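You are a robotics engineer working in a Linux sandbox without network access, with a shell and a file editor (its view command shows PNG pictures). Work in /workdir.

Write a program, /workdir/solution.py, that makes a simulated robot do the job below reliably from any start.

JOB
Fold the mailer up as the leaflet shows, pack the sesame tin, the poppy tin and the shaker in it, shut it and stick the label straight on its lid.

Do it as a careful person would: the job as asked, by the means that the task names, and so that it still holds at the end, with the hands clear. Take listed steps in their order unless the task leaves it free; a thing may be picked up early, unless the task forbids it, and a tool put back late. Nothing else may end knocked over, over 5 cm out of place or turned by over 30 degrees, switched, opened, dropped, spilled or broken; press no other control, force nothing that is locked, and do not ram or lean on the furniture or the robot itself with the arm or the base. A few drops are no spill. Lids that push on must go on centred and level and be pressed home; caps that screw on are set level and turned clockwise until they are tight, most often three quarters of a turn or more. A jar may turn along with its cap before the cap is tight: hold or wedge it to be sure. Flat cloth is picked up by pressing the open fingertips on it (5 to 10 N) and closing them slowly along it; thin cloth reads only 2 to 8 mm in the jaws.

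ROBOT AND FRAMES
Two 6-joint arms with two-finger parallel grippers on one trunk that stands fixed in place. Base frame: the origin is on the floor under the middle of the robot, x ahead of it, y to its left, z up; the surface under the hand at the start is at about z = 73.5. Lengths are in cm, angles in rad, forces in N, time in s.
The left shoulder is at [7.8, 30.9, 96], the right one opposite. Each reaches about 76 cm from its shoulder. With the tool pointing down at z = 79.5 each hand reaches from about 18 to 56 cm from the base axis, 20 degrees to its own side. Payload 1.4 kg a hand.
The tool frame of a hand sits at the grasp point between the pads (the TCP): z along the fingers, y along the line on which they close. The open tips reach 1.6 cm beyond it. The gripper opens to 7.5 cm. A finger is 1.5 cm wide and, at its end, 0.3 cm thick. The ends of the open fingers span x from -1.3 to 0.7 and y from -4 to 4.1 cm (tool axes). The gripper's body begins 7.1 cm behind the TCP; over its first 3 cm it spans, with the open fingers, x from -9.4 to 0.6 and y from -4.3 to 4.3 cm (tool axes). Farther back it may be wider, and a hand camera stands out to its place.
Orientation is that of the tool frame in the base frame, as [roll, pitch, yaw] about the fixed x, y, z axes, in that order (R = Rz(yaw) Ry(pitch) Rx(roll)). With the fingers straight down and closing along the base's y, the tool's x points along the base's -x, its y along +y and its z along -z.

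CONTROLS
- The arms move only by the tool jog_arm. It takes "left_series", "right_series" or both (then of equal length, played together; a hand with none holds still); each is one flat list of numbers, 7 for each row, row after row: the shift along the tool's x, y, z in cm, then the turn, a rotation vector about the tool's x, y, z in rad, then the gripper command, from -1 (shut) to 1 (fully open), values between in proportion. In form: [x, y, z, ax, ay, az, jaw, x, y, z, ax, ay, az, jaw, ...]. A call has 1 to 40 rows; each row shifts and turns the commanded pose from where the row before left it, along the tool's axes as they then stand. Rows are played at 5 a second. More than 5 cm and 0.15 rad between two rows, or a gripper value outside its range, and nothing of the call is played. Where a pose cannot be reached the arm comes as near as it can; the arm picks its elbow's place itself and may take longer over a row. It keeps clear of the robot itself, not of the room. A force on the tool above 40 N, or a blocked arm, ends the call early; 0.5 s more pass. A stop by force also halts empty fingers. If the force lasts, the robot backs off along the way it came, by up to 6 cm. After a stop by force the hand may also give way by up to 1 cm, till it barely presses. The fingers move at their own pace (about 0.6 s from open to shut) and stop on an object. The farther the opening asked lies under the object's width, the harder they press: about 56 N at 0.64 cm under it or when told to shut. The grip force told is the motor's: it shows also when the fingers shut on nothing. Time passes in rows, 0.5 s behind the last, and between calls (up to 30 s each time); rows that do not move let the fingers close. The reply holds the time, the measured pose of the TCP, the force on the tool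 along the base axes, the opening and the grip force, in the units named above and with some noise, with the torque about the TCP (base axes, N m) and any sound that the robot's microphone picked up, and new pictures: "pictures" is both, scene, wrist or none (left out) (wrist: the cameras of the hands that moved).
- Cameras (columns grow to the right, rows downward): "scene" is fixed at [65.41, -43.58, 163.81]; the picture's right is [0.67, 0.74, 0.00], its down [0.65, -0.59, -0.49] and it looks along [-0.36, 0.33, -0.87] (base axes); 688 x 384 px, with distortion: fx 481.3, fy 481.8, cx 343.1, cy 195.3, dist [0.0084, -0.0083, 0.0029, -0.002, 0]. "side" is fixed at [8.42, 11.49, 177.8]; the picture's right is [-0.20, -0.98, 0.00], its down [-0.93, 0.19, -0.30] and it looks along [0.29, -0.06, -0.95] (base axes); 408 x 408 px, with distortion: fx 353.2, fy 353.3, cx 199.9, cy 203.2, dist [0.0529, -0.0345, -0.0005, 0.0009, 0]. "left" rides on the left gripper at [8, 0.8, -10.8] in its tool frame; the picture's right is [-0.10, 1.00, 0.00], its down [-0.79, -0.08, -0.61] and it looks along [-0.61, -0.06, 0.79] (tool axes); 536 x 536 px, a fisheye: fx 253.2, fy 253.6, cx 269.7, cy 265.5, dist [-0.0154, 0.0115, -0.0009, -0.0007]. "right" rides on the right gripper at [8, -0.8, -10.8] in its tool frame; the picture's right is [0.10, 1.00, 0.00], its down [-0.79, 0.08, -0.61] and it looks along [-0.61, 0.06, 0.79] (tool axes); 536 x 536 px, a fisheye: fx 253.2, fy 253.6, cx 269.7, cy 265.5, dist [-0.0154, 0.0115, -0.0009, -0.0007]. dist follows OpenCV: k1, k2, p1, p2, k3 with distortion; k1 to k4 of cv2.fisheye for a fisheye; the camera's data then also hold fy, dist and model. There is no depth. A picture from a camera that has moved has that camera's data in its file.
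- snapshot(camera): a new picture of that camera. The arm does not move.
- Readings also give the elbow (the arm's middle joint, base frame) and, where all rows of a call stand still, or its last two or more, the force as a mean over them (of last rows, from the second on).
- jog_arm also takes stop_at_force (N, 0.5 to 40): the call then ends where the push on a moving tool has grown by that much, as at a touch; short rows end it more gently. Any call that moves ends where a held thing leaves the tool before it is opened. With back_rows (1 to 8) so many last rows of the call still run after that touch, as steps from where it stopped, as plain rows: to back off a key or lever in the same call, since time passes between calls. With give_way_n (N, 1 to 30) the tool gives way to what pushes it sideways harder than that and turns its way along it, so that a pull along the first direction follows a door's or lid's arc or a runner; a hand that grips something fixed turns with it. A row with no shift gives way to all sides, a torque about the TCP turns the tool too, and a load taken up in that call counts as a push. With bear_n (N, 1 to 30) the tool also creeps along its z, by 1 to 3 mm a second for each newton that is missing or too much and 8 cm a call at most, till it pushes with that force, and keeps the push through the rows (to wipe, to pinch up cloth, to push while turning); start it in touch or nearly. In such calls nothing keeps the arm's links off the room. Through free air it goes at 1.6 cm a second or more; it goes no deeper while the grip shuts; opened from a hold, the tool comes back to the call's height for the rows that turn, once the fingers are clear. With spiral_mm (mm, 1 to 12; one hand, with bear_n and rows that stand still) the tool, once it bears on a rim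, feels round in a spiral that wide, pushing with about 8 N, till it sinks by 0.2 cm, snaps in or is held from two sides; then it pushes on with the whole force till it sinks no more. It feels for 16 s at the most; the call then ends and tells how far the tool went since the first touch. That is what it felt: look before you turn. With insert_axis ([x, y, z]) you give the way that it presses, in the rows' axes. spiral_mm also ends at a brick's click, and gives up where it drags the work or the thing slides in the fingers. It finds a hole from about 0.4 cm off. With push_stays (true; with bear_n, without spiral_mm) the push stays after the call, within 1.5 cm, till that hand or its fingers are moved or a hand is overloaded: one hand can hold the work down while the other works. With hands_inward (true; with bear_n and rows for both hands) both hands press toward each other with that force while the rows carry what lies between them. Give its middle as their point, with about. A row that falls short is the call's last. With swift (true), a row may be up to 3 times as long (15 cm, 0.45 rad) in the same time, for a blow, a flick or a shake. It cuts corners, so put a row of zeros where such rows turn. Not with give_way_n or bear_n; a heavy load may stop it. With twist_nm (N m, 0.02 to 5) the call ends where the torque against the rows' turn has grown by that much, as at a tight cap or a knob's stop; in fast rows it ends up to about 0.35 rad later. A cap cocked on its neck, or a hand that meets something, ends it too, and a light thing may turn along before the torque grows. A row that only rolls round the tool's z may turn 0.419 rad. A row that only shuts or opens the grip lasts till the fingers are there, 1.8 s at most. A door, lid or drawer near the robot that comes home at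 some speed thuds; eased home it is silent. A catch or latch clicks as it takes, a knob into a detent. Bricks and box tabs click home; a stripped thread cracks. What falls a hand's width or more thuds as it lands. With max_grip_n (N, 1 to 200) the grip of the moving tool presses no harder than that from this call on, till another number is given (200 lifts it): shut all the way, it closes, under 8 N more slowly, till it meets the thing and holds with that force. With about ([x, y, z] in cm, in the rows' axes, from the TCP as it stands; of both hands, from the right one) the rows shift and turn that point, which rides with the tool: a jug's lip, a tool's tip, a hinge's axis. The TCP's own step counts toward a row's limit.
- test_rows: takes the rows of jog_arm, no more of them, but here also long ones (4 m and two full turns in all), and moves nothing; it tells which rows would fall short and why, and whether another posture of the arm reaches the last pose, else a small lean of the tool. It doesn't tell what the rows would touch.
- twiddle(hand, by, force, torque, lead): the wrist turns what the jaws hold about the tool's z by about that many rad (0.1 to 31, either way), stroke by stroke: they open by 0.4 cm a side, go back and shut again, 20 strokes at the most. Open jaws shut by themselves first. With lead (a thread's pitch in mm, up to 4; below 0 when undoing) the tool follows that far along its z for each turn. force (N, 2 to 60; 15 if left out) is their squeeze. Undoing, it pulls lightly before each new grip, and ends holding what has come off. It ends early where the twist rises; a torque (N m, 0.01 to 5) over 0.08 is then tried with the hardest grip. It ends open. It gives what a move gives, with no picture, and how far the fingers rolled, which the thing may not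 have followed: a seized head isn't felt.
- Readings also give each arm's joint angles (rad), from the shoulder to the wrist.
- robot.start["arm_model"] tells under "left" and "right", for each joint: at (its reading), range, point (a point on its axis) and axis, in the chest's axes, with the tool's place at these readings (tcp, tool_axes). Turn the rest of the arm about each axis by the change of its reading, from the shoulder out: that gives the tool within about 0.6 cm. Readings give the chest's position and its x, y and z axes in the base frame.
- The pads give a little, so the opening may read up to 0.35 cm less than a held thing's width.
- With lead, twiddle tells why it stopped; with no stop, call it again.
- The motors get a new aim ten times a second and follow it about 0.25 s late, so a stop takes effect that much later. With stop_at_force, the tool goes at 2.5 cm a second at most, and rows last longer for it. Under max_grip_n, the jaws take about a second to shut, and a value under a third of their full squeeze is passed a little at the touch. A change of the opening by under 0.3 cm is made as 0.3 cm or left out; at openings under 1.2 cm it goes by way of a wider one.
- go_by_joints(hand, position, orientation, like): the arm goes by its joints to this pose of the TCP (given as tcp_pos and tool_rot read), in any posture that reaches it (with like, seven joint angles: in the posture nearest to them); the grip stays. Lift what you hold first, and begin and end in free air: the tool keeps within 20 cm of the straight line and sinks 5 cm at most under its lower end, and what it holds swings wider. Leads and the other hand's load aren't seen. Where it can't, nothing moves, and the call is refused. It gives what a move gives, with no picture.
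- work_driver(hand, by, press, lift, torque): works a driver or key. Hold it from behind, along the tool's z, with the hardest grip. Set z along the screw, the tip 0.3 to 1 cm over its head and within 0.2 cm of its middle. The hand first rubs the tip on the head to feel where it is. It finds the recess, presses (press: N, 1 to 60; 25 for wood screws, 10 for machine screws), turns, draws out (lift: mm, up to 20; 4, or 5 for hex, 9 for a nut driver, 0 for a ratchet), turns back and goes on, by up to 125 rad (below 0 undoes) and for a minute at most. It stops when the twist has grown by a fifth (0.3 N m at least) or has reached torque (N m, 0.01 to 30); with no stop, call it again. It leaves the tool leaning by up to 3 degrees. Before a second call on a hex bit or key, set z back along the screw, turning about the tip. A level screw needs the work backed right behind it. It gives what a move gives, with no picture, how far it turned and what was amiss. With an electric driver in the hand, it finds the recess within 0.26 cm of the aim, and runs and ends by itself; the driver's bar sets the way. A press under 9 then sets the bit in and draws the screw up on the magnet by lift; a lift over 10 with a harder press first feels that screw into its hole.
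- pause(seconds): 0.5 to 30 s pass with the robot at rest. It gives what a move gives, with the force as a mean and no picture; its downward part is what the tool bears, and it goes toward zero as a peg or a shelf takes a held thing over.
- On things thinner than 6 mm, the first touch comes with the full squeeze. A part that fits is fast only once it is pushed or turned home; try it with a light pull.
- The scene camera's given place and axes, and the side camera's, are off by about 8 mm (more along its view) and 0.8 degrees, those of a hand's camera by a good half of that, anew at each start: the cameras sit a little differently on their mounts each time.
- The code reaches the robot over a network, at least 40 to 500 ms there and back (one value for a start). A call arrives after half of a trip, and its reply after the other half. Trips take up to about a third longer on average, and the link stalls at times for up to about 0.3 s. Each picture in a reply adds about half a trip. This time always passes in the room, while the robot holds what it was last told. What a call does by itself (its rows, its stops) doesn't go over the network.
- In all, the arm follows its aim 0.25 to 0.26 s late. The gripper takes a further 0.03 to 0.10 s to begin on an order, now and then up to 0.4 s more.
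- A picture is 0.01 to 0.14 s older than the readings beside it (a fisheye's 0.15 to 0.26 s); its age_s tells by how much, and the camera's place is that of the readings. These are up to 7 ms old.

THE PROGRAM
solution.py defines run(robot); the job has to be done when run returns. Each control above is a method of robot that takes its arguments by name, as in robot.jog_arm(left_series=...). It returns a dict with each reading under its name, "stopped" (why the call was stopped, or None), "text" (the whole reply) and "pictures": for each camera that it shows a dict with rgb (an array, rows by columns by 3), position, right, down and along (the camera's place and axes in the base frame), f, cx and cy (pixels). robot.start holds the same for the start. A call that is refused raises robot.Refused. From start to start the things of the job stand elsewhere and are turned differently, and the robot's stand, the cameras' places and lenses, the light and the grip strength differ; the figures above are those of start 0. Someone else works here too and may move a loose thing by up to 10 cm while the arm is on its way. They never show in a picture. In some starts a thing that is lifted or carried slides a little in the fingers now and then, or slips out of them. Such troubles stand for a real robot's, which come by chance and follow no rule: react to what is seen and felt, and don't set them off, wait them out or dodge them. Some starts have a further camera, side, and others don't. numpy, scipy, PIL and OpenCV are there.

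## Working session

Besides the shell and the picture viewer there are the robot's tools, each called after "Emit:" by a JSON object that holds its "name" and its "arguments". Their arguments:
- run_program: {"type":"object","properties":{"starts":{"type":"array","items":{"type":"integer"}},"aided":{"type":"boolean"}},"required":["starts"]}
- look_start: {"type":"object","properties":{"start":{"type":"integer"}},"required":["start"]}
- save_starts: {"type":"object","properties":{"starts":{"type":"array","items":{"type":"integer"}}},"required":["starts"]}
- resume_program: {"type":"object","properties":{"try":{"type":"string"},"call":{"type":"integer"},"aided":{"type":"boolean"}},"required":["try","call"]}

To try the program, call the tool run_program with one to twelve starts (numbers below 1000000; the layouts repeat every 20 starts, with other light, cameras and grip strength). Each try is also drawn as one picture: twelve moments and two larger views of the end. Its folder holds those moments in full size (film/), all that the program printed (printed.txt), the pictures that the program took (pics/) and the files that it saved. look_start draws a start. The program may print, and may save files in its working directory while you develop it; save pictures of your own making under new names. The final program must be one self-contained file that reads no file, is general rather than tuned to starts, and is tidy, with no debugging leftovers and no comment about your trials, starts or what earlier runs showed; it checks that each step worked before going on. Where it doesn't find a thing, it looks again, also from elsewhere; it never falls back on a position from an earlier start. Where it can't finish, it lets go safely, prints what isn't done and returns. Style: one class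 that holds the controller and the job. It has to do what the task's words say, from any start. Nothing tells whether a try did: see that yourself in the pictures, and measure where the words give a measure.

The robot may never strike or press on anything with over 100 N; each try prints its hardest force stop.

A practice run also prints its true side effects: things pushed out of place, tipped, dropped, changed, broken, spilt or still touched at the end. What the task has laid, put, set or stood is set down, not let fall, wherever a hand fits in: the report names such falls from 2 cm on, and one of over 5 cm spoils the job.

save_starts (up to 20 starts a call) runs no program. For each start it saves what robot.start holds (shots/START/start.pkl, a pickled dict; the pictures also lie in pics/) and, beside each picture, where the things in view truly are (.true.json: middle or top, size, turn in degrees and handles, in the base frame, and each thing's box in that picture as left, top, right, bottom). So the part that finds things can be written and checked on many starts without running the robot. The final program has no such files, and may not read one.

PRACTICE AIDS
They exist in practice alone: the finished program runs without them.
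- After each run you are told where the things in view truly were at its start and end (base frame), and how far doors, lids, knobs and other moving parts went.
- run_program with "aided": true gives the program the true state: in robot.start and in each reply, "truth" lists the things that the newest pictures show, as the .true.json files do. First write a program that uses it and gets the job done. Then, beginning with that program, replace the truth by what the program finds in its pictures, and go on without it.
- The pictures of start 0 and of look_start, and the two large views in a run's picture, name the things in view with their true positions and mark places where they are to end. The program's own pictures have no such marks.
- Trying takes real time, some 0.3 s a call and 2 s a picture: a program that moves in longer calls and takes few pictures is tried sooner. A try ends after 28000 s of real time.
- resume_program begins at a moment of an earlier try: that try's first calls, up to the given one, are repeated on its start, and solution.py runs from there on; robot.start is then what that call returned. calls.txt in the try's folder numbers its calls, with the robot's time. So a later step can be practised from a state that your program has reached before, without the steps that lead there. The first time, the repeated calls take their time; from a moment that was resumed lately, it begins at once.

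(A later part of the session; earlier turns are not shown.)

Emit:
{"name": "run_program", "arguments": {"starts": [1000,1001,1002,1003,1004,1005,1006,1007,1008,1009,1010,1011], "aided": false}}

```text
start 1000: the program ran to its end; ended at 792 s after 170 calls; force stops 0; side effects: none; picture: runs/091_start1000/film.png
truly, at the start (base frame, cm): mailer middle [27.8, -11.0, 73.6], turned -102.0 degrees; sesame tin middle [54.9, 8.4, 74.7], turned 28.0 degrees; mailer inside top [28.2, -11.1, 73.8], turned -102.0 degrees; poppy tin middle [47.6, 31.8, 74.7], turned 169.0 degrees; shaker middle [45.6, 5.2, 75.2], turned -57.0 degrees; label middle [36.1, -40.3, 81.0], turned -63.0 degrees; mailer right back ear middle [33.4, -25.5, 73.6], turned to 0.0 degrees (shut 90.0, open 0.0); mailer back wall middle [36.2, -12.8, 73.6], turned to -0.0 degrees (shut 90.0, open 0.0); mailer right outer wall middle [25.0, -24.5, 73.6], turned to 0.0 degrees (shut 90.0, open 0.0); mailer right lid wing middle [42.1, -26.1, 73.6], turned to 0.0 degrees (shut 90.0, open 0.0); mailer lid middle [44.4, -14.5, 73.6], turned to -0.0 degrees (shut 90.0, open 0.0); mailer right wall top middle [24.3, -27.7, 73.6], turned to 0.0 degrees (shut 90.0, open 0.0); mailer right inner wall middle [23.7, -30.8, 73.6], turned to 0.0 degrees (shut 90.0, open 0.0); label feeder middle [39.5, -38.6, 77.2], turned -63.0 degrees; mailer right front ear middle [16.9, -22.0, 73.6], turned to -0.0 degrees (shut 90.0, open 0.0); mailer front wall middle [19.5, -9.3, 73.6], turned to 0.0 degrees (shut 90.0, open 0.0)
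truly, at the end (base frame, cm): mailer middle [40.1, 8.7, 73.6], turned -84.0 degrees; sesame tin middle [43.1, 49.3, 74.7], turned 80.0 degrees; mailer inside top [40.5, 8.7, 73.8], turned -84.0 degrees; poppy tin middle [53.8, 49.2, 74.7], turned -172.0 degrees; shaker middle [31.4, 49.4, 75.2], turned 13.0 degrees; label middle [36.1, -40.3, 81.0], turned -63.0 degrees; mailer left lid wing middle [46.1, 21.2, 84.9], turned to -1.0 degrees (shut 90.0, open 0.0); mailer left wall top middle [39.0, 19.1, 79.5], turned to 74.8 degrees (shut 90.0, open 0.0); mailer right inner wall middle [42.2, -10.8, 76.8], turned to -0.0 degrees (shut 90.0, open 0.0); mailer right lid wing middle [48.5, -2.3, 84.9], turned to 0.1 degrees (shut 90.0, open 0.0); mailer right wall top middle [41.8, -7.8, 75.7], turned to 0.4 degrees (shut 90.0, open 0.0); mailer right front ear middle [37.9, -1.6, 76.5], turned to 100.7 degrees (shut 90.0, open 0.0); mailer left outer wall middle [39.0, 19.5, 76.6], turned to 89.7 degrees (shut 90.0, open 0.0); mailer left front ear middle [35.8, 18.8, 76.5], turned to 89.5 degrees (shut 90.0, open 0.0); mailer left inner wall middle [39.0, 18.8, 76.8], turned to 104.3 degrees (shut 90.0, open 0.0); mailer right outer wall middle [41.5, -4.8, 74.6], turned to 19.6 degrees (shut 90.0, open 0.0)
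truly, parts that move: mailer right back ear turns from 90 (shut) to 0 (open) degrees: 0 at the start, 0 to 92.4 on the way, 91.8 at the end; mailer back wall turns from 90 (shut) to 0 (open) degrees: -0 at the start, -0 to 92.4 on the way, 89.7 at the end; mailer right outer wall turns from 90 (shut) to 0 (open) degrees: 0 at the start, 0 to 22 on the way, 19.6 at the end; mailer right lid wing turns from 90 (shut) to 0 (open) degrees: 0 at the start, 0 to 0.2 on the way, 0.1 at the end; mailer lid turns from 90 (shut) to 0 (open) degrees: -0 at the start, -0.9 to 0.3 on the way, -0.6 at the end; mailer right wall top turns from 90 (shut) to 0 (open) degrees: 0 at the start, 0 to 0.7 on the way, 0.4 at the end; mailer right inner wall turns from 90 (shut) to 0 (open) degrees: 0 at the start, 0 to 0 on the way, -0 at the end; mailer right front ear turns from 90 (shut) to 0 (open) degrees: -0 at the start, -48.1 to 172.1 on the way, 100.7 at the end
While trying to set the poppy tin aside: the poppy tin has moved
While trying to roll the left side wall: the tabs didn't click
While trying to roll the left side wall: the tabs didn't click
While trying to roll the left side wall: the tabs didn't click
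While trying to roll the left side wall: the tabs didn't click
While trying to roll the left side wall: the tabs didn't click
While trying to roll the left side wall: the tabs didn't click
Stopped: could not roll the left side wall. Not done: roll the left side wall, roll the right side wall, pack the tins and the shaker, crease the wings, crease the lid, shut the lid, stick the label on.

start 1001: the program ran to its end; ended at 879 s after 179 calls; force stops 0; side effects: none; picture: runs/091_start1001/film.png
truly, at the start (base frame, cm): mailer middle [25.5, 11.1, 73.6], turned -90.0 degrees; sesame tin middle [57.1, 25.4, 74.7], turned -97.0 degrees; mailer inside top [25.9, 11.1, 73.8], turned -90.0 degrees; poppy tin middle [54.5, 40.0, 74.7], turned 159.0 degrees; shaker middle [35.9, 33.9, 75.2], turned 44.0 degrees; label middle [40.8, -25.1, 81.0], turned -64.0 degrees; mailer right outer wall middle [25.5, -2.7, 73.6], turned to 0.0 degrees (shut 90.0, open 0.0); mailer right back ear middle [34.0, -1.9, 73.6], turned to 0.0 degrees (shut 90.0, open 0.0); mailer right wall top middle [25.6, -5.9, 73.6], turned to 0.0 degrees (shut 90.0, open 0.0); mailer right inner wall middle [25.6, -9.1, 73.6], turned to 0.0 degrees (shut 90.0, open 0.0); mailer right front ear middle [17.1, -2.0, 73.6], turned to -0.0 degrees (shut 90.0, open 0.0); mailer back wall middle [34.0, 11.1, 73.6], turned to -0.0 degrees (shut 90.0, open 0.0); mailer front wall middle [16.9, 11.0, 73.6], turned to 0.0 degrees (shut 90.0, open 0.0); mailer right lid wing middle [42.6, -0.7, 73.6], turned to 0.0 degrees (shut 90.0, open 0.0); mailer left back ear middle [33.8, 24.1, 73.6], turned to 0.0 degrees (shut 90.0, open 0.0); mailer left wall top middle [25.4, 28.0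, 73.6], turned to 0.0 degrees (shut 90.0, open 0.0)
truly, at the end (base frame, cm): mailer middle [43.8, 5.3, 73.6], turned -60.0 degrees; sesame tin middle [47.6, 1.7, 75.0], turned -152.0 degrees; poppy tin middle [44.6, 7.0, 75.0], turned 86.0 degrees; shaker middle [41.4, 11.3, 75.5], turned -28.0 degrees; label middle [45.1, 3.3, 79.4], turned -59.0 degrees; mailer left wall top middle [38.6, 14.5, 79.5], turned to 82.6 degrees (shut 90.0, open 0.0); label feeder middle [44.3, -23.5, 77.2], turned -64.0 degrees; mailer left back ear middle [41.3, 16.0, 76.4], turned to 89.5 degrees (shut 90.0, open 0.0); mailer right front ear middle [46.2, -5.4, 76.4], turned to 89.5 degrees (shut 90.0, open 0.0); mailer left outer wall middle [38.4, 14.8, 76.6], turned to 89.6 degrees (shut 90.0, open 0.0); mailer right wall top middle [49.0, -3.8, 79.5], turned to 84.2 degrees (shut 90.0, open 0.0); mailer left inner wall middle [38.8, 14.2, 76.7], turned to 96.6 degrees (shut 90.0, open 0.0); mailer left lid wing middle [39.2, 13.5, 77.1], turned to 99.7 degrees (shut 90.0, open 0.0); mailer left front ear middle [35.8, 12.9, 76.4], turned to 89.8 degrees (shut 90.0, open 0.0); mailer right lid wing middle [48.6, -3.1, 77.1], turned to 89.1 degrees (shut 90.0, open 0.0); mailer right outer wall middle [49.1, -4.1, 76.6], turned to 89.5 degrees (shut 90.0, open 0.0)
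truly, parts that move: mailer right outer wall turns from 90 (shut) to 0 (open) degrees: 0 at the start, 0 to 90 on the way, 89.5 at the end; mailer right back ear turns from 90 (shut) to 0 (open) degrees: 0 at the start, 0 to 91.3 on the way, 89.5 at the end; mailer right wall top turns from 90 (shut) to 0 (open) degrees: 0 at the start, 0 to 92 on the way, 84.2 at the end; mailer right inner wall turns from 90 (shut) to 0 (open) degrees: 0 at the start, -0.1 to 108.2 on the way, 95 at the end; mailer right front ear turns from 90 (shut) to 0 (open) degrees: -0 at the start, -43.8 to 172.1 on the way, 89.5 at the end; mailer back wall turns from 90 (shut) to 0 (open) degrees: -0 at the start, -0 to 92.4 on the way, 91.1 at the end; mailer front wall turns from 90 (shut) to 0 (open) degrees: 0 at the start, 0 to 153.3 on the way, 89.3 at the end; mailer right lid wing turns from 90 (shut) to 0 (open) degrees: 0 at the start, -1 to 172 on the way, 89.1 at the end

start 1002: the program ran to its end; ended at 808 s after 165 calls; force stops 0; side effects: none; picture: runs/091_start1002/film.png
truly, at the start (base frame, cm): mailer middle [41.0, -12.2, 73.6], turned -61.0 degrees; sesame tin middle [65.4, 16.0, 74.7], turned 112.0 degrees; mailer inside top [41.4, -12.0, 73.8], turned -61.0 degrees; poppy tin middle [49.6, 25.2, 74.7], turned -139.0 degrees; shaker middle [59.8, 31.4, 75.2], turned -37.0 degrees; label middle [39.8, -41.1, 81.0], turned -62.0 degrees; mailer front wall middle [33.6, -16.3, 73.6], turned to 0.0 degrees (shut 90.0, open 0.0); mailer right front ear middle [40.0, -27.6, 73.6], turned to -0.0 degrees (shut 90.0, open 0.0); mailer right outer wall middle [47.7, -24.2, 73.6], turned to 0.0 degrees (shut 90.0, open 0.0); mailer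 left front ear middle [27.4, -4.9, 73.6], turned to -0.0 degrees (shut 90.0, open 0.0); mailer back wall middle [48.5, -8.1, 73.6], turned to -0.0 degrees (shut 90.0, open 0.0); mailer right wall top middle [49.3, -27.1, 73.6], turned to 0.0 degrees (shut 90.0, open 0.0); mailer left outer wall middle [34.4, -0.2, 73.6], turned to 0.0 degrees (shut 90.0, open 0.0); mailer right back ear middle [54.7, -19.5, 73.6], turned to 0.0 degrees (shut 90.0, open 0.0); label feeder middle [43.2, -39.3, 77.2], turned -62.0 degrees; mailer right inner wall middle [50.8, -29.9, 73.6], turned to 0.0 degrees (shut 90.0, open 0.0)
truly, at the end (base frame, cm): mailer middle [44.6, 5.2, 73.6], turned -63.0 degrees; sesame tin middle [48.5, 0.4, 75.0], turned 63.0 degrees; mailer inside top [44.9, 5.4, 73.8], turned -63.0 degrees; poppy tin middle [45.4, 6.0, 75.0], turned 161.0 degrees; shaker middle [42.4, 10.7, 75.5], turned -114.0 degrees; label middle [45.9, 3.2, 79.4], turned -64.0 degrees; mailer left wall top middle [39.8, 14.6, 79.5], turned to 82.6 degrees (shut 90.0, open 0.0); mailer left back ear middle [42.6, 16.0, 76.4], turned to 89.5 degrees (shut 90.0, open 0.0); mailer left outer wall middle [39.6, 14.9, 76.6], turned to 89.6 degrees (shut 90.0, open 0.0); mailer left inner wall middle [40.0, 14.2, 76.7], turned to 96.6 degrees (shut 90.0, open 0.0); mailer left lid wing middle [40.4, 13.4, 77.1], turned to 103.2 degrees (shut 90.0, open 0.0); mailer right wall top middle [49.4, -4.2, 79.5], turned to 83.9 degrees (shut 90.0, open 0.0); mailer right front ear middle [46.5, -5.6, 76.4], turned to 89.6 degrees (shut 90.0, open 0.0); mailer left front ear middle [37.0, 13.1, 76.4], turned to 90.0 degrees (shut 90.0, open 0.0); mailer right outer wall middle [49.5, -4.5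, 76.6], turned to 89.6 degrees (shut 90.0, open 0.0); mailer right inner wall middle [49.2, -3.8, 76.7], turned to 95.4 degrees (shut 90.0, open 0.0)
truly, parts that move: mailer front wall turns from 90 (shut) to 0 (open) degrees: 0 at the start, 0 to 157.9 on the way, 89.4 at the end; mailer right front ear turns from 90 (shut) to 0 (open) degrees: -0 at the start, -59.1 to 172.1 on the way, 89.6 at the end; mailer right outer wall turns from 90 (shut) to 0 (open) degrees: 0 at the start, 0 to 90 on the way, 89.6 at the end; mailer left front ear turns from 90 (shut) to 0 (open) degrees: -0 at the start, -59.1 to 172 on the way, 90 at the end; mailer back wall turns from 90 (shut) to 0 (open) degrees: -0 at the start, -0 to 91.3 on the way, 91 at the end; mailer right wall top turns from 90 (shut) to 0 (open) degrees: 0 at the start, 0 to 84.2 on the way, 83.9 at the end; mailer left outer wall turns from 90 (shut) to 0 (open) degrees: 0 at the start, 0 to 90.3 on the way, 89.6 at the end; mailer right back ear turns from 90 (shut) to 0 (open) degrees: 0 at the start, 0 to 91.5 on the way, 89.5 at the end
While trying to set the shaker aside: the shaker has moved

start 1003: the program ran to its end; ended at 760 s after 159 calls; force stops 0; side effects: none; picture: runs/091_start1003/film.png
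truly, at the start (base frame, cm): mailer middle [28.7, -6.7, 73.6], turned -89.0 degrees; sesame tin middle [53.0, 17.8, 74.7], turned 170.0 degrees; mailer inside top [29.1, -6.7, 73.8], turned -89.0 degrees; poppy tin middle [34.6, 28.9, 74.7], turned 106.0 degrees; shaker middle [47.1, 31.3, 75.2], turned 161.0 degrees; label middle [49.4, -38.8, 81.0], turned -71.0 degrees; mailer left inner wall middle [28.3, 13.4, 73.6], turned to 0.0 degrees (shut 90.0, open 0.0); mailer left wall top middle [28.4, 10.3, 73.6], turned to 0.0 degrees (shut 90.0, open 0.0); mailer left outer wall middle [28.4, 7.0, 73.6], turned to 0.0 degrees (shut 90.0, open 0.0); mailer left back ear middle [36.9, 6.4, 73.6], turned to 0.0 degrees (shut 90.0, open 0.0); mailer right outer wall middle [29.0, -20.5, 73.6], turned to 0.0 degrees (shut 90.0, open 0.0); mailer right back ear middle [37.4, -19.5, 73.6], turned to 0.0 degrees (shut 90.0, open 0.0); mailer back wall middle [37.3, -6.6, 73.6], turned to -0.0 degrees (shut 90.0, open 0.0); mailer right wall top middle [29.1, -23.7, 73.6], turned to 0.0 degrees (shut 90.0, open 0.0); mailer right front ear middle [20.6, -19.9, 73.6], turned to -0.0 degrees (shut 90.0, open 0.0); mailer front wall middle [20.2, -6.9, 73.6], turned to -0.0 degrees (shut 90.0, open 0.0)
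truly, at the end (base frame, cm): mailer middle [44.1, 5.3, 73.6], turned -63.0 degrees; sesame tin middle [47.3, 0.2, 75.0], turned 122.0 degrees; mailer inside top [44.4, 5.5, 73.8], turned -63.0 degrees; poppy tin middle [44.6, 6.4, 75.0], turned 44.0 degrees; label middle [45.4, 3.5, 79.4], turned -63.0 degrees; mailer left wall top middle [39.3, 14.7, 79.5], turned to 80.3 degrees (shut 90.0, open 0.0); mailer left back ear middle [42.0, 16.1, 76.4], turned to 89.5 degrees (shut 90.0, open 0.0); mailer left outer wall middle [39.1, 15.0, 76.6], turned to 89.6 degrees (shut 90.0, open 0.0); mailer right front ear middle [46.0, -5.5, 76.4], turned to 89.9 degrees (shut 90.0, open 0.0); mailer right wall top middle [48.8, -4.0, 79.5], turned to 81.9 degrees (shut 90.0, open 0.0); mailer left inner wall middle [39.4, 14.4, 76.7], turned to 98.9 degrees (shut 90.0, open 0.0); mailer left lid wing middle [39.9, 13.6, 77.1], turned to 101.0 degrees (shut 90.0, open 0.0); mailer left front ear middle [36.4, 13.2, 76.4], turned to 89.7 degrees (shut 90.0, open 0.0); mailer right outer wall middle [49.0, -4.3, 76.6], turned to 89.6 degrees (shut 90.0, open 0.0); mailer right inner wall middle [48.7, -3.7, 76.7], turned to 97.3 degrees (shut 90.0, open 0.0); mailer right back ear middle [51.6, -2.6, 76.4], turned to 89.5 degrees (shut 90.0, open 0.0)
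truly, parts that move: mailer left inner wall turns from 90 (shut) to 0 (open) degrees: 0 at the start, 0 to 111.8 on the way, 98.9 at the end; mailer left wall top turns from 90 (shut) to 0 (open) degrees: 0 at the start, 0 to 83.9 on the way, 80.3 at the end; mailer left outer wall turns from 90 (shut) to 0 (open) degrees: 0 at the start, -0.8 to 90.1 on the way, 89.6 at the end; mailer left back ear turns from 90 (shut) to 0 (open) degrees: 0 at the start, 0 to 91.8 on the way, 89.5 at the end; mailer right outer wall turns from 90 (shut) to 0 (open) degrees: 0 at the start, 0 to 90 on the way, 89.6 at the end; mailer right back ear turns from 90 (shut) to 0 (open) degrees: 0 at the start, 0 to 92.3 on the way, 89.5 at the end; mailer back wall turns from 90 (shut) to 0 (open) degrees: -0 at the start, -0 to 91.7 on the way, 91.1 at the end; mailer right wall top turns from 90 (shut) to 0 (open) degrees: 0 at the start, 0 to 87.9 on the way, 81.9 at the end

start 1004: the program ran to its end; ended at 801 s after 166 calls; force stops 0; side effects: none; picture: runs/091_start1004/film.png
truly, at the start (base frame, cm): mailer middle [26.8, 7.2, 73.6], turned -90.0 degrees; sesame tin middle [35.5, 43.1, 74.7], turned -73.0 degrees; mailer inside top [27.2, 7.2, 73.8], turned -90.0 degrees; poppy tin middle [33.3, 35.1, 74.7], turned 82.0 degrees; shaker middle [46.5, 34.9, 75.2], turned 67.0 degrees; label middle [34.9, -31.7, 81.0], turned -63.0 degrees; mailer right outer wall middle [26.8, -6.6, 73.6], turned to 0.0 degrees (shut 90.0, open 0.0); mailer right back ear middle [35.2, -5.8, 73.6], turned to 0.0 degrees (shut 90.0, open 0.0); mailer right wall top middle [26.8, -9.8, 73.6], turned to 0.0 degrees (shut 90.0, open 0.0); mailer back wall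 middle [35.4, 7.2, 73.6], turned to -0.0 degrees (shut 90.0, open 0.0); mailer right front ear middle [18.4, -5.8, 73.6], turned to -0.0 degrees (shut 90.0, open 0.0); mailer front wall middle [18.3, 7.2, 73.6], turned to 0.0 degrees (shut 90.0, open 0.0); mailer right inner wall middle [26.8, -13.0, 73.6], turned to 0.0 degrees (shut 90.0, open 0.0); mailer left inner wall middle [26.9, 27.4, 73.6], turned to 0.0 degrees (shut 90.0, open 0.0); mailer left wall top middle [26.9, 24.2, 73.6], turned to 0.0 degrees (shut 90.0, open 0.0); mailer right lid wing middle [43.9, -4.7, 73.6], turned to 0.0 degrees (shut 90.0, open 0.0)
truly, at the end (base frame, cm): mailer middle [44.3, 5.3, 73.6], turned -62.0 degrees; sesame tin middle [47.9, 0.7, 75.0], turned -163.0 degrees; poppy tin middle [45.3, 5.5, 75.0], turned -41.0 degrees; shaker middle [42.1, 10.5, 75.5], turned 0.0 degrees; label middle [45.8, 3.1, 79.4], turned -63.0 degrees; mailer left wall top middle [39.5, 14.7, 79.5], turned to 83.6 degrees (shut 90.0, open 0.0); mailer left back ear middle [42.2, 16.1, 76.4], turned to 89.5 degrees (shut 90.0, open 0.0); mailer right front ear middle [46.4, -5.5, 76.4], turned to 89.5 degrees (shut 90.0, open 0.0); mailer right wall top middle [49.2, -4.0, 79.5], turned to 83.5 degrees (shut 90.0, open 0.0); mailer left outer wall middle [39.3, 15.0, 76.6], turned to 89.6 degrees (shut 90.0, open 0.0); mailer left inner wall middle [39.7, 14.3, 76.7], turned to 95.6 degrees (shut 90.0, open 0.0); mailer left lid wing middle [40.1, 13.5, 77.1], turned to 103.2 degrees (shut 90.0, open 0.0); mailer left front ear middle [36.7, 13.2, 76.4], turned to 89.5 degrees (shut 90.0, open 0.0); mailer right outer wall middle [49.4, -4.3, 76.6], turned to 89.6 degrees (shut 90.0, open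 0.0); mailer right inner wall middle [49.0, -3.7, 76.7], turned to 95.8 degrees (shut 90.0, open 0.0); mailer right lid wing middle [48.7, -2.9, 77.1], turned to 100.3 degrees (shut 90.0, open 0.0)
truly, parts that move: mailer right outer wall turns from 90 (shut) to 0 (open) degrees: 0 at the start, 0 to 90.1 on the way, 89.6 at the end; mailer right back ear turns from 90 (shut) to 0 (open) degrees: 0 at the start, 0 to 91.2 on the way, 89.5 at the end; mailer right wall top turns from 90 (shut) to 0 (open) degrees: 0 at the start, 0 to 87 on the way, 83.5 at the end; mailer back wall turns from 90 (shut) to 0 (open) degrees: -0 at the start, -0 to 91.3 on the way, 91 at the end; mailer right front ear turns from 90 (shut) to 0 (open) degrees: -0 at the start, -54 to 172.1 on the way, 89.5 at the end; mailer front wall turns from 90 (shut) to 0 (open) degrees: 0 at the start, 0 to 156.4 on the way, 89.4 at the end; mailer right inner wall turns from 90 (shut) to 0 (open) degrees: 0 at the start, 0 to 110.8 on the way, 95.8 at the end; mailer left inner wall turns from 90 (shut) to 0 (open) degrees: 0 at the start, 0 to 109.8 on the way, 95.6 at the end

start 1005: the program ran to its end; ended at 823 s after 171 calls; force stops 0; side effects: none; picture: runs/091_start1005/film.png
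truly, at the start (base frame, cm): mailer middle [32.3, -1.8, 73.6], turned -77.0 degrees; sesame tin middle [45.0, 27.4, 74.7], turned -148.0 degrees; mailer inside top [32.7, -1.8, 73.8], turned -77.0 degrees; poppy tin middle [63.5, 28.3, 74.7], turned 36.0 degrees; shaker middle [34.2, 27.5, 75.2], turned 104.0 degrees; label middle [45.4, -32.3, 81.0], turned -105.0 degrees; mailer right outer wall middle [35.4, -15.2, 73.6], turned to 0.0 degrees (shut 90.0, open 0.0); mailer right front ear middle [27.0, -16.4, 73.6], turned to -0.0 degrees (shut 90.0, open 0.0); mailer front wall middle [24.0, -3.8, 73.6], turned to 0.0 degrees (shut 90.0, open 0.0); mailer right wall top middle [36.1, -18.4, 73.6], turned to 0.0 degrees (shut 90.0, open 0.0); mailer right back ear middle [43.4, -12.6, 73.6], turned to 0.0 degrees (shut 90.0, open 0.0); mailer back wall middle [40.7, 0.1, 73.6], turned to -0.0 degrees (shut 90.0, open 0.0); mailer left inner wall middle [27.8, 17.8, 73.6], turned to 0.0 degrees (shut 90.0, open 0.0); mailer right inner wall middle [36.8, -21.5, 73.6], turned to 0.0 degrees (shut 90.0, open 0.0); mailer left back ear middle [37.6, 12.7, 73.6], turned to 0.0 degrees (shut 90.0, open 0.0); mailer left wall top middle [28.5, 14.7, 73.6], turned to 0.0 degrees (shut 90.0, open 0.0)
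truly, at the end (base frame, cm): mailer middle [44.2, 5.3, 73.6], turned -63.0 degrees; sesame tin middle [47.9, 0.9, 75.0], turned 152.0 degrees; mailer inside top [44.6, 5.5, 73.8], turned -63.0 degrees; poppy tin middle [45.1, 6.2, 75.0], turned -26.0 degrees; shaker middle [42.1, 11.3, 75.5], turned 46.0 degrees; label middle [45.4, 3.3, 79.4], turned -63.0 degrees; mailer left wall top middle [39.4, 14.7, 79.5], turned to 83.0 degrees (shut 90.0, open 0.0); mailer left back ear middle [42.2, 16.1, 76.4], turned to 89.5 degrees (shut 90.0, open 0.0); mailer left outer wall middle [39.3, 15.0, 76.6], turned to 89.6 degrees (shut 90.0, open 0.0); mailer right front ear middle [46.1, -5.5, 76.4], turned to 89.7 degrees (shut 90.0, open 0.0); mailer left inner wall middle [39.6, 14.3, 76.7], turned to 96.2 degrees (shut 90.0, open 0.0); mailer right wall top middle [49.0, -4.1, 79.5], turned to 81.5 degrees (shut 90.0, open 0.0); mailer left lid wing middle [40.1, 13.6, 77.1], turned to 101.7 degrees (shut 90.0, open 0.0); mailer left front ear middle [36.6, 13.2, 76.4], turned to 89.6 degrees (shut 90.0, open 0.0); mailer right outer wall middle [49.1, -4.4, 76.6], turned to 89.6 degrees (shut 90.0, open 0.0); mailer right inner wall middle [48.8, -3.8, 76.7], turned to 97.7 degrees (shut 90.0, open 0.0)
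truly, parts that move: mailer right outer wall turns from 90 (shut) to 0 (open) degrees: 0 at the start, 0 to 90.4 on the way, 89.6 at the end; mailer right front ear turns from 90 (shut) to 0 (open) degrees: -0 at the start, -41.7 to 172.1 on the way, 89.7 at the end; mailer front wall turns from 90 (shut) to 0 (open) degrees: 0 at the start, 0 to 152.6 on the way, 89.4 at the end; mailer right wall top turns from 90 (shut) to 0 (open) degrees: 0 at the start, 0 to 89.4 on the way, 81.5 at the end; mailer right back ear turns from 90 (shut) to 0 (open) degrees: 0 at the start, 0 to 91.3 on the way, 89.5 at the end; mailer back wall turns from 90 (shut) to 0 (open) degrees: -0 at the start, -0 to 91.3 on the way, 91 at the end; mailer left inner wall turns from 90 (shut) to 0 (open) degrees: 0 at the start, 0 to 111.1 on the way, 96.2 at the end; mailer right inner wall turns from 90 (shut) to 0 (open) degrees: 0 at the start, 0 to 111.7 on the way, 97.7 at the end
While trying to crease the front wall: the front wall wasn't pressed down

start 1006: the program ran to its end; ended at 774 s after 159 calls; force stops 0; side effects: none; picture: runs/091_start1006/film.png
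truly, at the start (base frame, cm): mailer middle [22.5, 0.3, 73.6], turned -87.0 degrees; sesame tin middle [51.1, 24.9, 74.7], turned 3.0 degrees; mailer inside top [22.9, 0.3, 73.8], turned -87.0 degrees; poppy tin middle [40.0, 24.0, 74.7], turned 164.0 degrees; shaker middle [36.5, 38.8, 75.2], turned 117.0 degrees; label middle [32.5, -34.8, 81.0], turned -61.0 degrees; mailer back wall middle [31.0, 0.8, 73.6], turned to -0.0 degrees (shut 90.0, open 0.0); mailer right back ear middle [31.6, -12.2, 73.6], turned to 0.0 degrees (shut 90.0, open 0.0); mailer right outer wall middle [23.2, -13.4, 73.6], turned to 0.0 degrees (shut 90.0, open 0.0); mailer left inner wall middle [21.4, 20.4, 73.6], turned to 0.0 degrees (shut 90.0, open 0.0); mailer left wall top middle [21.6, 17.3, 73.6], turned to 0.0 degrees (shut 90.0, open 0.0); mailer left back ear middle [30.2, 13.7, 73.6], turned to 0.0 degrees (shut 90.0, open 0.0); mailer lid middle [39.4, 1.2, 73.6], turned to -0.0 degrees (shut 90.0, open 0.0); mailer right wall top middle [23.4, -16.7, 73.6], turned to 0.0 degrees (shut 90.0, open 0.0); mailer front wall middle [14.0, -0.1, 73.6], turned to -0.0 degrees (shut 90.0, open 0.0); mailer left outer wall middle [21.8, 14.0, 73.6], turned to 0.0 degrees (shut 90.0, open 0.0)
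truly, at the end (base frame, cm): mailer middle [44.3, 5.4, 73.6], turned -63.0 degrees; sesame tin middle [47.9, 1.1, 75.0], turned -55.0 degrees; mailer inside top [44.6, 5.6, 73.8], turned -63.0 degrees; poppy tin middle [45.0, 6.5, 75.0], turned 111.0 degrees; label middle [45.6, 3.4, 79.4], turned -62.0 degrees; mailer left wall top middle [39.5, 14.7, 79.5], turned to 82.7 degrees (shut 90.0, open 0.0); mailer left back ear middle [42.2, 16.2, 76.4], turned to 89.5 degrees (shut 90.0, open 0.0); mailer left outer wall middle [39.3, 15.0, 76.6], turned to 89.6 degrees (shut 90.0, open 0.0); mailer right wall top middle [49.1, -4.0, 79.5], turned to 83.8 degrees (shut 90.0, open 0.0); mailer right front ear middle [46.2, -5.4, 76.4], turned to 89.8 degrees (shut 90.0, open 0.0); mailer left inner wall middle [39.6, 14.4, 76.7], turned to 96.5 degrees (shut 90.0, open 0.0); mailer left lid wing middle [40.1, 13.6, 77.1], turned to 103.2 degrees (shut 90.0, open 0.0); mailer right outer wall middle [49.2, -4.3, 76.6], turned to 89.6 degrees (shut 90.0, open 0.0); mailer right inner wall middle [48.9, -3.6, 76.7], turned to 95.4 degrees (shut 90.0, open 0.0); mailer front wall middle [39.2, 2.8, 76.5], turned to 89.3 degrees (shut 90.0, open 0.0); mailer tuck flap middle [39.5, 2.9, 76.4], turned to 88.2 degrees (shut 90.0, open 0.0)
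truly, parts that move: mailer back wall turns from 90 (shut) to 0 (open) degrees: -0 at the start, -0 to 92.4 on the way, 91.1 at the end; mailer right back ear turns from 90 (shut) to 0 (open) degrees: 0 at the start, 0 to 91.8 on the way, 89.5 at the end; mailer right outer wall turns from 90 (shut) to 0 (open) degrees: 0 at the start, 0 to 90 on the way, 89.6 at the end; mailer left inner wall turns from 90 (shut) to 0 (open) degrees: 0 at the start, 0 to 107.8 on the way, 96.5 at the end; mailer left wall top turns from 90 (shut) to 0 (open) degrees: 0 at the start, 0 to 85.8 on the way, 82.7 at the end; mailer left back ear turns from 90 (shut) to 0 (open) degrees: 0 at the start, 0 to 92.6 on the way, 89.5 at the end; mailer lid turns from 90 (shut) to 0 (open) degrees: -0 at the start, -0.7 to 91.4 on the way, 91.3 at the end; mailer right wall top turns from 90 (shut) to 0 (open) degrees: 0 at the start, 0 to 93.7 on the way, 83.8 at the end

start 1007: the program ran to its end; ended at 884 s after 176 calls; force stops 0; side effects: none; picture: runs/091_start1007/film.png
truly, at the start (base frame, cm): mailer middle [28.1, -4.4, 73.6], turned -114.0 degrees; sesame tin middle [63.5, 10.9, 74.7], turned 111.0 degrees; mailer inside top [28.4, -4.5, 73.8], turned -114.0 degrees; poppy tin middle [34.5, 29.2, 74.7], turned 3.0 degrees; shaker middle [50.5, 25.4, 75.2], turned 52.0 degrees; label middle [47.5, -36.8, 81.0], turned -83.0 degrees; mailer front wall middle [20.2, -1.0, 73.6], turned to 0.0 degrees (shut 90.0, open 0.0); mailer right outer wall middle [22.6, -17.0, 73.6], turned to 0.0 degrees (shut 90.0, open 0.0); mailer back wall middle [35.9, -7.8, 73.6], turned to -0.0 degrees (shut 90.0, open 0.0); mailer right front ear middle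 [15.2, -12.9, 73.6], turned to -0.0 degrees (shut 90.0, open 0.0); mailer right back ear middle [30.6, -19.6, 73.6], turned to 0.0 degrees (shut 90.0, open 0.0); mailer right wall top middle [21.3, -19.9, 73.6], turned to 0.0 degrees (shut 90.0, open 0.0); mailer right inner wall middle [20.0, -22.9, 73.6], turned to 0.0 degrees (shut 90.0, open 0.0); mailer left outer wall middle [33.6, 8.2, 73.6], turned to 0.0 degrees (shut 90.0, open 0.0); mailer lid middle [43.6, -11.1, 73.6], turned to -0.0 degrees (shut 90.0, open 0.0); mailer left front ear middle [25.5, 10.9, 73.6], turned to -0.0 degrees (shut 90.0, open 0.0)
truly, at the end (base frame, cm): mailer middle [43.8, 5.4, 73.6], turned -63.0 degrees; sesame tin middle [47.3, 1.0, 75.0], turned 85.0 degrees; mailer inside top [44.1, 5.6, 73.8], turned -63.0 degrees; poppy tin middle [44.7, 6.6, 75.0], turned -59.0 degrees; shaker middle [41.5, 11.4, 75.5], turned -2.0 degrees; label middle [45.0, 3.5, 79.4], turned -63.0 degrees; mailer left wall top middle [39.0, 14.8, 79.5], turned to 81.3 degrees (shut 90.0, open 0.0); mailer left back ear middle [41.8, 16.2, 76.4], turned to 89.5 degrees (shut 90.0, open 0.0); mailer left outer wall middle [38.9, 15.1, 76.6], turned to 89.6 degrees (shut 90.0, open 0.0); mailer left inner wall middle [39.2, 14.5, 76.7], turned to 98.0 degrees (shut 90.0, open 0.0); mailer left lid wing middle [39.6, 13.7, 77.1], turned to 102.0 degrees (shut 90.0, open 0.0); mailer right front ear middle [45.7, -5.4, 76.4], turned to 89.7 degrees (shut 90.0, open 0.0); mailer right wall top middle [48.5, -3.9, 79.5], turned to 83.0 degrees (shut 90.0, open 0.0); mailer left front ear middle [36.2, 13.4, 76.4], turned to 89.7 degrees (shut 90.0, open 0.0); mailer right outer wall middle [48.7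, -4.2, 76.6], turned to 89.6 degrees (shut 90.0, open 0.0); mailer right inner wall middle [48.4, -3.6, 76.7], turned to 96.3 degrees (shut 90.0, open 0.0)
truly, parts that move: mailer front wall turns from 90 (shut) to 0 (open) degrees: 0 at the start, 0 to 158.5 on the way, 89.4 at the end; mailer right outer wall turns from 90 (shut) to 0 (open) degrees: 0 at the start, 0 to 89.9 on the way, 89.6 at the end; mailer back wall turns from 90 (shut) to 0 (open) degrees: -0 at the start, -0.1 to 92.4 on the way, 91 at the end; mailer right front ear turns from 90 (shut) to 0 (open) degrees: -0 at the start, -60.9 to 172.1 on the way, 89.7 at the end; mailer right back ear turns from 90 (shut) to 0 (open) degrees: 0 at the start, 0 to 91.3 on the way, 89.5 at the end; mailer right wall top turns from 90 (shut) to 0 (open) degrees: 0 at the start, 0 to 92.3 on the way, 83 at the end; mailer right inner wall turns from 90 (shut) to 0 (open) degrees: 0 at the start, 0 to 108.9 on the way, 96.3 at the end; mailer left outer wall turns from 90 (shut) to 0 (open) degrees: 0 at the start, -0.2 to 90.3 on the way, 89.6 at the end

start 1008: the program ran to its end; ended at 774 s after 165 calls; force stops 0; side effects: none; picture: runs/091_start1008/film.png
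truly, at the start (base frame, cm): mailer middle [32.3, 1.7, 73.6], turned -110.0 degrees; sesame tin middle [34.6, 33.0, 74.7], turned 116.0 degrees; mailer inside top [32.7, 1.6, 73.8], turned -110.0 degrees; poppy tin middle [53.1, 24.3, 74.7], turned -133.0 degrees; shaker middle [46.4, 34.4, 75.2], turned 132.0 degrees; label middle [42.8, -35.0, 81.0], turned -120.0 degrees; mailer left inner wall middle [39.2, 20.6, 73.6], turned to 0.0 degrees (shut 90.0, open 0.0); mailer left wall top middle [38.1, 17.7, 73.6], turned to 0.0 degrees (shut 90.0, open 0.0); mailer left outer wall middle [37.0, 14.6, 73.6], turned to 0.0 degrees (shut 90.0, open 0.0); mailer front wall middle [24.3, 4.6, 73.6], turned to 0.0 degrees (shut 90.0, open 0.0); mailer left front ear middle [28.8, 16.8, 73.6], turned to -0.0 degrees (shut 90.0, open 0.0); mailer right outer wall middle [27.6, -11.2, 73.6], turned to 0.0 degrees (shut 90.0, open 0.0); mailer right front ear middle [19.9, -7.6, 73.6], turned to -0.0 degrees (shut 90.0, open 0.0); mailer right wall top middle [26.5, -14.3, 73.6], turned to 0.0 degrees (shut 90.0, open 0.0); mailer back wall middle [40.3, -1.2, 73.6], turned to -0.0 degrees (shut 90.0, open 0.0); mailer left back ear middle [44.7, 11.0, 73.6], turned to 0.0 degrees (shut 90.0, open 0.0)
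truly, at the end (base frame, cm): mailer middle [44.2, 5.2, 73.6], turned -63.0 degrees; sesame tin middle [48.1, 0.7, 75.0], turned 48.0 degrees; poppy tin middle [45.2, 6.2, 75.0], turned 172.0 degrees; label middle [45.4, 3.4, 79.4], turned -63.0 degrees; mailer left wall top middle [39.5, 14.6, 79.5], turned to 83.2 degrees (shut 90.0, open 0.0); mailer left back ear middle [42.2, 16.0, 76.4], turned to 89.5 degrees (shut 90.0, open 0.0); mailer left outer wall middle [39.3, 14.9, 76.6], turned to 89.6 degrees (shut 90.0, open 0.0); mailer right wall top middle [49.0, -4.1, 79.5], turned to 83.0 degrees (shut 90.0, open 0.0); mailer right front ear middle [46.1, -5.6, 76.4], turned to 89.6 degrees (shut 90.0, open 0.0); mailer left inner wall middle [39.6, 14.3, 76.7], turned to 96.0 degrees (shut 90.0, open 0.0); mailer left lid wing middle [40.1, 13.5, 77.1], turned to 103.1 degrees (shut 90.0, open 0.0); mailer left front ear middle [36.6, 13.2, 76.4], turned to 89.5 degrees (shut 90.0, open 0.0); mailer right outer wall middle [49.1, -4.4, 76.6], turned to 89.6 degrees (shut 90.0, open 0.0); mailer right inner wall middle [48.8, -3.8, 76.7], turned to 96.2 degrees (shut 90.0, open 0.0); mailer right lid wing middle [48.5, -3.1, 77.1], turned to 100.1 degrees (shut 90.0, open 0.0); mailer front wall middle [39.2, 2.7, 76.5], turned to 89.3 degrees (shut 90.0, open 0.0)
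truly, parts that move: mailer left inner wall turns from 90 (shut) to 0 (open) degrees: 0 at the start, 0 to 107.9 on the way, 96 at the end; mailer left wall top turns from 90 (shut) to 0 (open) degrees: 0 at the start, 0 to 87.5 on the way, 83.2 at the end; mailer left outer wall turns from 90 (shut) to 0 (open) degrees: 0 at the start, -1.1 to 90.3 on the way, 89.6 at the end; mailer front wall turns from 90 (shut) to 0 (open) degrees: 0 at the start, 0 to 154.9 on the way, 89.3 at the end; mailer left front ear turns from 90 (shut) to 0 (open) degrees: -0 at the start, -49.2 to 172.1 on the way, 89.5 at the end; mailer right outer wall turns from 90 (shut) to 0 (open) degrees: 0 at the start, 0 to 90.1 on the way, 89.6 at the end; mailer right front ear turns from 90 (shut) to 0 (open) degrees: -0 at the start, -49.2 to 172.1 on the way, 89.6 at the end; mailer right wall top turns from 90 (shut) to 0 (open) degrees: 0 at the start, 0 to 97.5 on the way, 83 at the end

start 1009: the program ran to its end; ended at 770 s after 161 calls; force stops 0; side effects: none; picture: runs/091_start1009/film.png
truly, at the start (base frame, cm): mailer middle [29.0, -1.5, 73.6], turned -127.0 degrees; sesame tin middle [36.8, 38.8, 74.7], turned 52.0 degrees; mailer inside top [29.3, -1.7, 73.8], turned -127.0 degrees; poppy tin middle [51.8, 8.1, 74.7], turned 168.0 degrees; shaker middle [46.5, 31.3, 75.2], turned -143.0 degrees; label middle [33.8, -39.5, 81.0], turned -91.0 degrees; mailer back wall middle [35.8, -6.7, 73.6], turned to -0.0 degrees (shut 90.0, open 0.0); mailer right back ear middle [27.8, -16.9, 73.6], turned to 0.0 degrees (shut 90.0, open 0.0); mailer right outer wall middle [20.7, -12.5, 73.6], turned to 0.0 degrees (shut 90.0, open 0.0);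 mailer left front ear middle [30.1, 13.9, 73.6], turned to -0.0 degrees (shut 90.0, open 0.0); mailer right lid wing middle [35.4, -21.2, 73.6], turned to 0.0 degrees (shut 90.0, open 0.0); mailer lid middle [42.5, -11.7, 73.6], turned to -0.0 degrees (shut 90.0, open 0.0); mailer right wall top middle [18.7, -15.0, 73.6], turned to 0.0 degrees (shut 90.0, open 0.0); mailer left outer wall middle [37.3, 9.5, 73.6], turned to 0.0 degrees (shut 90.0, open 0.0); mailer left wall top middle [39.2, 12.0, 73.6], turned to 0.0 degrees (shut 90.0, open 0.0); mailer right inner wall middle [16.8, -17.6, 73.6], turned to 0.0 degrees (shut 90.0, open 0.0)
truly, at the end (base frame, cm): mailer middle [44.2, 5.4, 73.6], turned -64.0 degrees; sesame tin middle [47.8, 0.5, 75.0], turned -25.0 degrees; mailer inside top [44.5, 5.6, 73.8], turned -64.0 degrees; poppy tin middle [45.6, 5.8, 75.0], turned 130.0 degrees; shaker middle [42.2, 11.0, 75.5], turned 152.0 degrees; label middle [45.4, 3.1, 79.4], turned -64.0 degrees; mailer left wall top middle [39.5, 14.8, 79.5], turned to 82.6 degrees (shut 90.0, open 0.0); mailer left back ear middle [42.3, 16.2, 76.4], turned to 89.5 degrees (shut 90.0, open 0.0); mailer right front ear middle [46.0, -5.4, 76.4], turned to 89.6 degrees (shut 90.0, open 0.0); mailer right wall top middle [48.8, -4.0, 79.5], turned to 82.7 degrees (shut 90.0, open 0.0); mailer left outer wall middle [39.3, 15.1, 76.6], turned to 89.6 degrees (shut 90.0, open 0.0); mailer left inner wall middle [39.7, 14.5, 76.7], turned to 96.6 degrees (shut 90.0, open 0.0); mailer left lid wing middle [40.1, 13.7, 77.1], turned to 103.2 degrees (shut 90.0, open 0.0); mailer right outer wall middle [49.0, -4.3, 76.6], turned to 89.6 degrees (shut 90.0, open 0.0); mailer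 right inner wall middle [48.7, -3.7, 76.7], turned to 96.5 degrees (shut 90.0, open 0.0); mailer right lid wing middle [48.4, -2.9, 77.1], turned to 99.7 degrees (shut 90.0, open 0.0)
truly, parts that move: mailer back wall turns from 90 (shut) to 0 (open) degrees: -0 at the start, -0 to 92.1 on the way, 91 at the end; mailer right back ear turns from 90 (shut) to 0 (open) degrees: 0 at the start, -0.1 to 91.3 on the way, 89.5 at the end; mailer right outer wall turns from 90 (shut) to 0 (open) degrees: 0 at the start, 0 to 90 on the way, 89.6 at the end; mailer left front ear turns from 90 (shut) to 0 (open) degrees: -0 at the start, -51.1 to 172 on the way, 89.5 at the end; mailer right lid wing turns from 90 (shut) to 0 (open) degrees: 0 at the start, -0.1 to 172 on the way, 99.7 at the end; mailer lid turns from 90 (shut) to 0 (open) degrees: -0 at the start, -0.5 to 91.4 on the way, 91.4 at the end; mailer right wall top turns from 90 (shut) to 0 (open) degrees: 0 at the start, 0 to 83.6 on the way, 82.7 at the end; mailer left outer wall turns from 90 (shut) to 0 (open) degrees: 0 at the start, -0.4 to 90.3 on the way, 89.6 at the end

start 1010: the program ran to its end; ended at 885 s after 164 calls; force stops 0; side effects: none; picture: runs/091_start1010/film.png
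truly, at the start (base frame, cm): mailer middle [35.1, -11.0, 73.6], turned -76.0 degrees; sesame tin middle [51.0, 29.3, 74.7], turned -170.0 degrees; mailer inside top [35.5, -10.9, 73.8], turned -76.0 degrees; poppy tin middle [57.1, 15.7, 74.7], turned 38.0 degrees; shaker middle [40.4, 22.3, 75.2], turned -137.0 degrees; label middle [35.4, -40.6, 81.0], turned -105.0 degrees; mailer front wall middle [26.9, -13.1, 73.6], turned to 0.0 degrees (shut 90.0, open 0.0); mailer back wall middle [43.4, -8.9, 73.6], turned to -0.0 degrees (shut 90.0, open 0.0); mailer left front ear middle [23.8, -0.4, 73.6], turned to -0.0 degrees (shut 90.0, open 0.0); mailer left outer wall middle [31.7, 2.4, 73.6], turned to 0.0 degrees (shut 90.0, open 0.0); mailer right front ear middle [30.1, -25.6, 73.6], turned to -0.0 degrees (shut 90.0, open 0.0); mailer left wall top middle [31.0, 5.5, 73.6], turned to 0.0 degrees (shut 90.0, open 0.0); mailer right outer wall middle [38.5, -24.3, 73.6], turned to 0.0 degrees (shut 90.0, open 0.0); mailer left back ear middle [40.1, 3.7, 73.6], turned to 0.0 degrees (shut 90.0, open 0.0); mailer left inner wall middle [30.2, 8.6, 73.6], turned to 0.0 degrees (shut 90.0, open 0.0); mailer right back ear middle [46.5, -21.5, 73.6], turned to 0.0 degrees (shut 90.0, open 0.0)
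truly, at the end (base frame, cm): mailer middle [44.2, 5.3, 73.6], turned -63.0 degrees; sesame tin middle [48.3, 0.5, 75.0], turned 129.0 degrees; mailer inside top [44.5, 5.5, 73.8], turned -63.0 degrees; poppy tin middle [45.0, 6.9, 75.0], turned -9.0 degrees; shaker middle [42.0, 11.3, 75.5], turned 174.0 degrees; label middle [45.3, 2.9, 79.4], turned -64.0 degrees; mailer left wall top middle [39.4, 14.7, 79.5], turned to 80.9 degrees (shut 90.0, open 0.0); mailer left back ear middle [42.2, 16.1, 76.4], turned to 89.5 degrees (shut 90.0, open 0.0); mailer left outer wall middle [39.3, 15.0, 76.6], turned to 89.6 degrees (shut 90.0, open 0.0); mailer right front ear middle [46.1, -5.5, 76.4], turned to 89.5 degrees (shut 90.0, open 0.0); mailer right wall top middle [48.9, -4.1, 79.5], turned to 81.8 degrees (shut 90.0, open 0.0); mailer left inner wall middle [39.6, 14.3, 76.7], turned to 98.3 degrees (shut 90.0, open 0.0); mailer left lid wing middle [40.0, 13.6, 77.1], turned to 101.4 degrees (shut 90.0, open 0.0); mailer left front ear middle [36.6, 13.2, 76.4], turned to 89.6 degrees (shut 90.0, open 0.0); mailer right outer wall middle [49.1, -4.4, 76.6], turned to 89.6 degrees (shut 90.0, open 0.0); mailer right inner wall middle [48.8, -3.8, 76.7], turned to 97.5 degrees (shut 90.0, open 0.0)
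truly, parts that move: mailer front wall turns from 90 (shut) to 0 (open) degrees: 0 at the start, 0 to 150.1 on the way, 89.4 at the end; mailer back wall turns from 90 (shut) to 0 (open) degrees: -0 at the start, -0 to 91.3 on the way, 91 at the end; mailer left front ear turns from 90 (shut) to 0 (open) degrees: -0 at the start, -32.8 to 172.1 on the way, 89.6 at the end; mailer left outer wall turns from 90 (shut) to 0 (open) degrees: 0 at the start, -0.3 to 90.3 on the way, 89.6 at the end; mailer right front ear turns from 90 (shut) to 0 (open) degrees: -0 at the start, -32.8 to 172.1 on the way, 89.5 at the end; mailer left wall top turns from 90 (shut) to 0 (open) degrees: 0 at the start, 0 to 85.3 on the way, 80.9 at the end; mailer right outer wall turns from 90 (shut) to 0 (open) degrees: 0 at the start, 0 to 90.4 on the way, 89.6 at the end; mailer left back ear turns from 90 (shut) to 0 (open) degrees: 0 at the start, 0 to 92.7 on the way, 89.5 at the end

start 1011: the program ran to its end; ended at 833 s after 166 calls; force stops 0; side effects: none; picture: runs/091_start1011/film.png
truly, at the start (base frame, cm): mailer middle [24.5, 4.5, 73.6], turned -80.0 degrees; sesame tin middle [56.9, 20.2, 74.7], turned 72.0 degrees; mailer inside top [24.9, 4.5, 73.8], turned -80.0 degrees; poppy tin middle [43.6, 28.6, 74.7], turned 134.0 degrees; shaker middle [30.5, 40.1, 75.2], turned -170.0 degrees; label middle [38.5, -21.4, 81.0], turned -128.0 degrees; mailer right outer wall middle [26.8, -9.1, 73.6], turned to 0.0 degrees (shut 90.0, open 0.0); mailer right back ear middle [34.9, -6.9, 73.6], turned to 0.0 degrees (shut 90.0, open 0.0); mailer back wall middle [32.9, 5.9, 73.6], turned to -0.0 degrees (shut 90.0, open 0.0); mailer right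 wall top middle [27.3, -12.3, 73.6], turned to 0.0 degrees (shut 90.0, open 0.0); mailer right front ear middle [18.3, -9.7, 73.6], turned to -0.0 degrees (shut 90.0, open 0.0); mailer right inner wall middle [27.8, -15.4, 73.6], turned to 0.0 degrees (shut 90.0, open 0.0); mailer front wall middle [16.1, 3.1, 73.6], turned to -0.0 degrees (shut 90.0, open 0.0); mailer left inner wall middle [21.1, 24.4, 73.6], turned to 0.0 degrees (shut 90.0, open 0.0); mailer right lid wing middle [43.2, -4.4, 73.6], turned to 0.0 degrees (shut 90.0, open 0.0); mailer left wall top middle [21.6, 21.2, 73.6], turned to 0.0 degrees (shut 90.0, open 0.0)
truly, at the end (base frame, cm): mailer middle [44.4, 5.3, 73.6], turned -63.0 degrees; sesame tin middle [47.8, 0.5, 75.0], turned 17.0 degrees; poppy tin middle [45.1, 6.2, 75.0], turned 72.0 degrees; label middle [45.6, 3.1, 79.4], turned -62.0 degrees; mailer left wall top middle [39.6, 14.7, 79.5], turned to 80.2 degrees (shut 90.0, open 0.0); label feeder middle [41.5, -23.7, 77.2], turned -128.0 degrees; mailer left back ear middle [42.4, 16.1, 76.4], turned to 89.5 degrees (shut 90.0, open 0.0); mailer left outer wall middle [39.5, 15.0, 76.6], turned to 89.6 degrees (shut 90.0, open 0.0); mailer right front ear middle [46.2, -5.5, 76.4], turned to 89.6 degrees (shut 90.0, open 0.0); mailer left inner wall middle [39.8, 14.3, 76.7], turned to 99.0 degrees (shut 90.0, open 0.0); mailer right wall top middle [49.1, -4.1, 79.5], turned to 83.5 degrees (shut 90.0, open 0.0); mailer left lid wing middle [40.3, 13.5, 77.1], turned to 103.2 degrees (shut 90.0, open 0.0); mailer left front ear middle [36.8, 13.2, 76.4], turned to 89.5 degrees (shut 90.0, open 0.0); mailer right outer wall middle [49.3, -4.4, 76.6], turned to 89.6 degrees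 (shut 90.0, open 0.0); mailer right inner wall middle [48.9, -3.8, 76.7], turned to 95.8 degrees (shut 90.0, open 0.0); mailer front wall middle [39.3, 2.7, 76.5], turned to 89.4 degrees (shut 90.0, open 0.0)
truly, parts that move: mailer right outer wall turns from 90 (shut) to 0 (open) degrees: 0 at the start, 0 to 90.5 on the way, 89.6 at the end; mailer right back ear turns from 90 (shut) to 0 (open) degrees: 0 at the start, 0 to 93.4 on the way, 89.5 at the end; mailer back wall turns from 90 (shut) to 0 (open) degrees: -0 at the start, -0 to 91.6 on the way, 91 at the end; mailer right wall top turns from 90 (shut) to 0 (open) degrees: 0 at the start, 0 to 92.1 on the way, 83.5 at the end; mailer right front ear turns from 90 (shut) to 0 (open) degrees: -0 at the start, -41.3 to 172.1 on the way, 89.6 at the end; mailer right inner wall turns from 90 (shut) to 0 (open) degrees: 0 at the start, 0 to 110.5 on the way, 95.8 at the end; mailer front wall turns from 90 (shut) to 0 (open) degrees: -0 at the start, -0 to 152.5 on the way, 89.4 at the end; mailer left inner wall turns from 90 (shut) to 0 (open) degrees: 0 at the start, 0 to 112.8 on the way, 99 at the end
```

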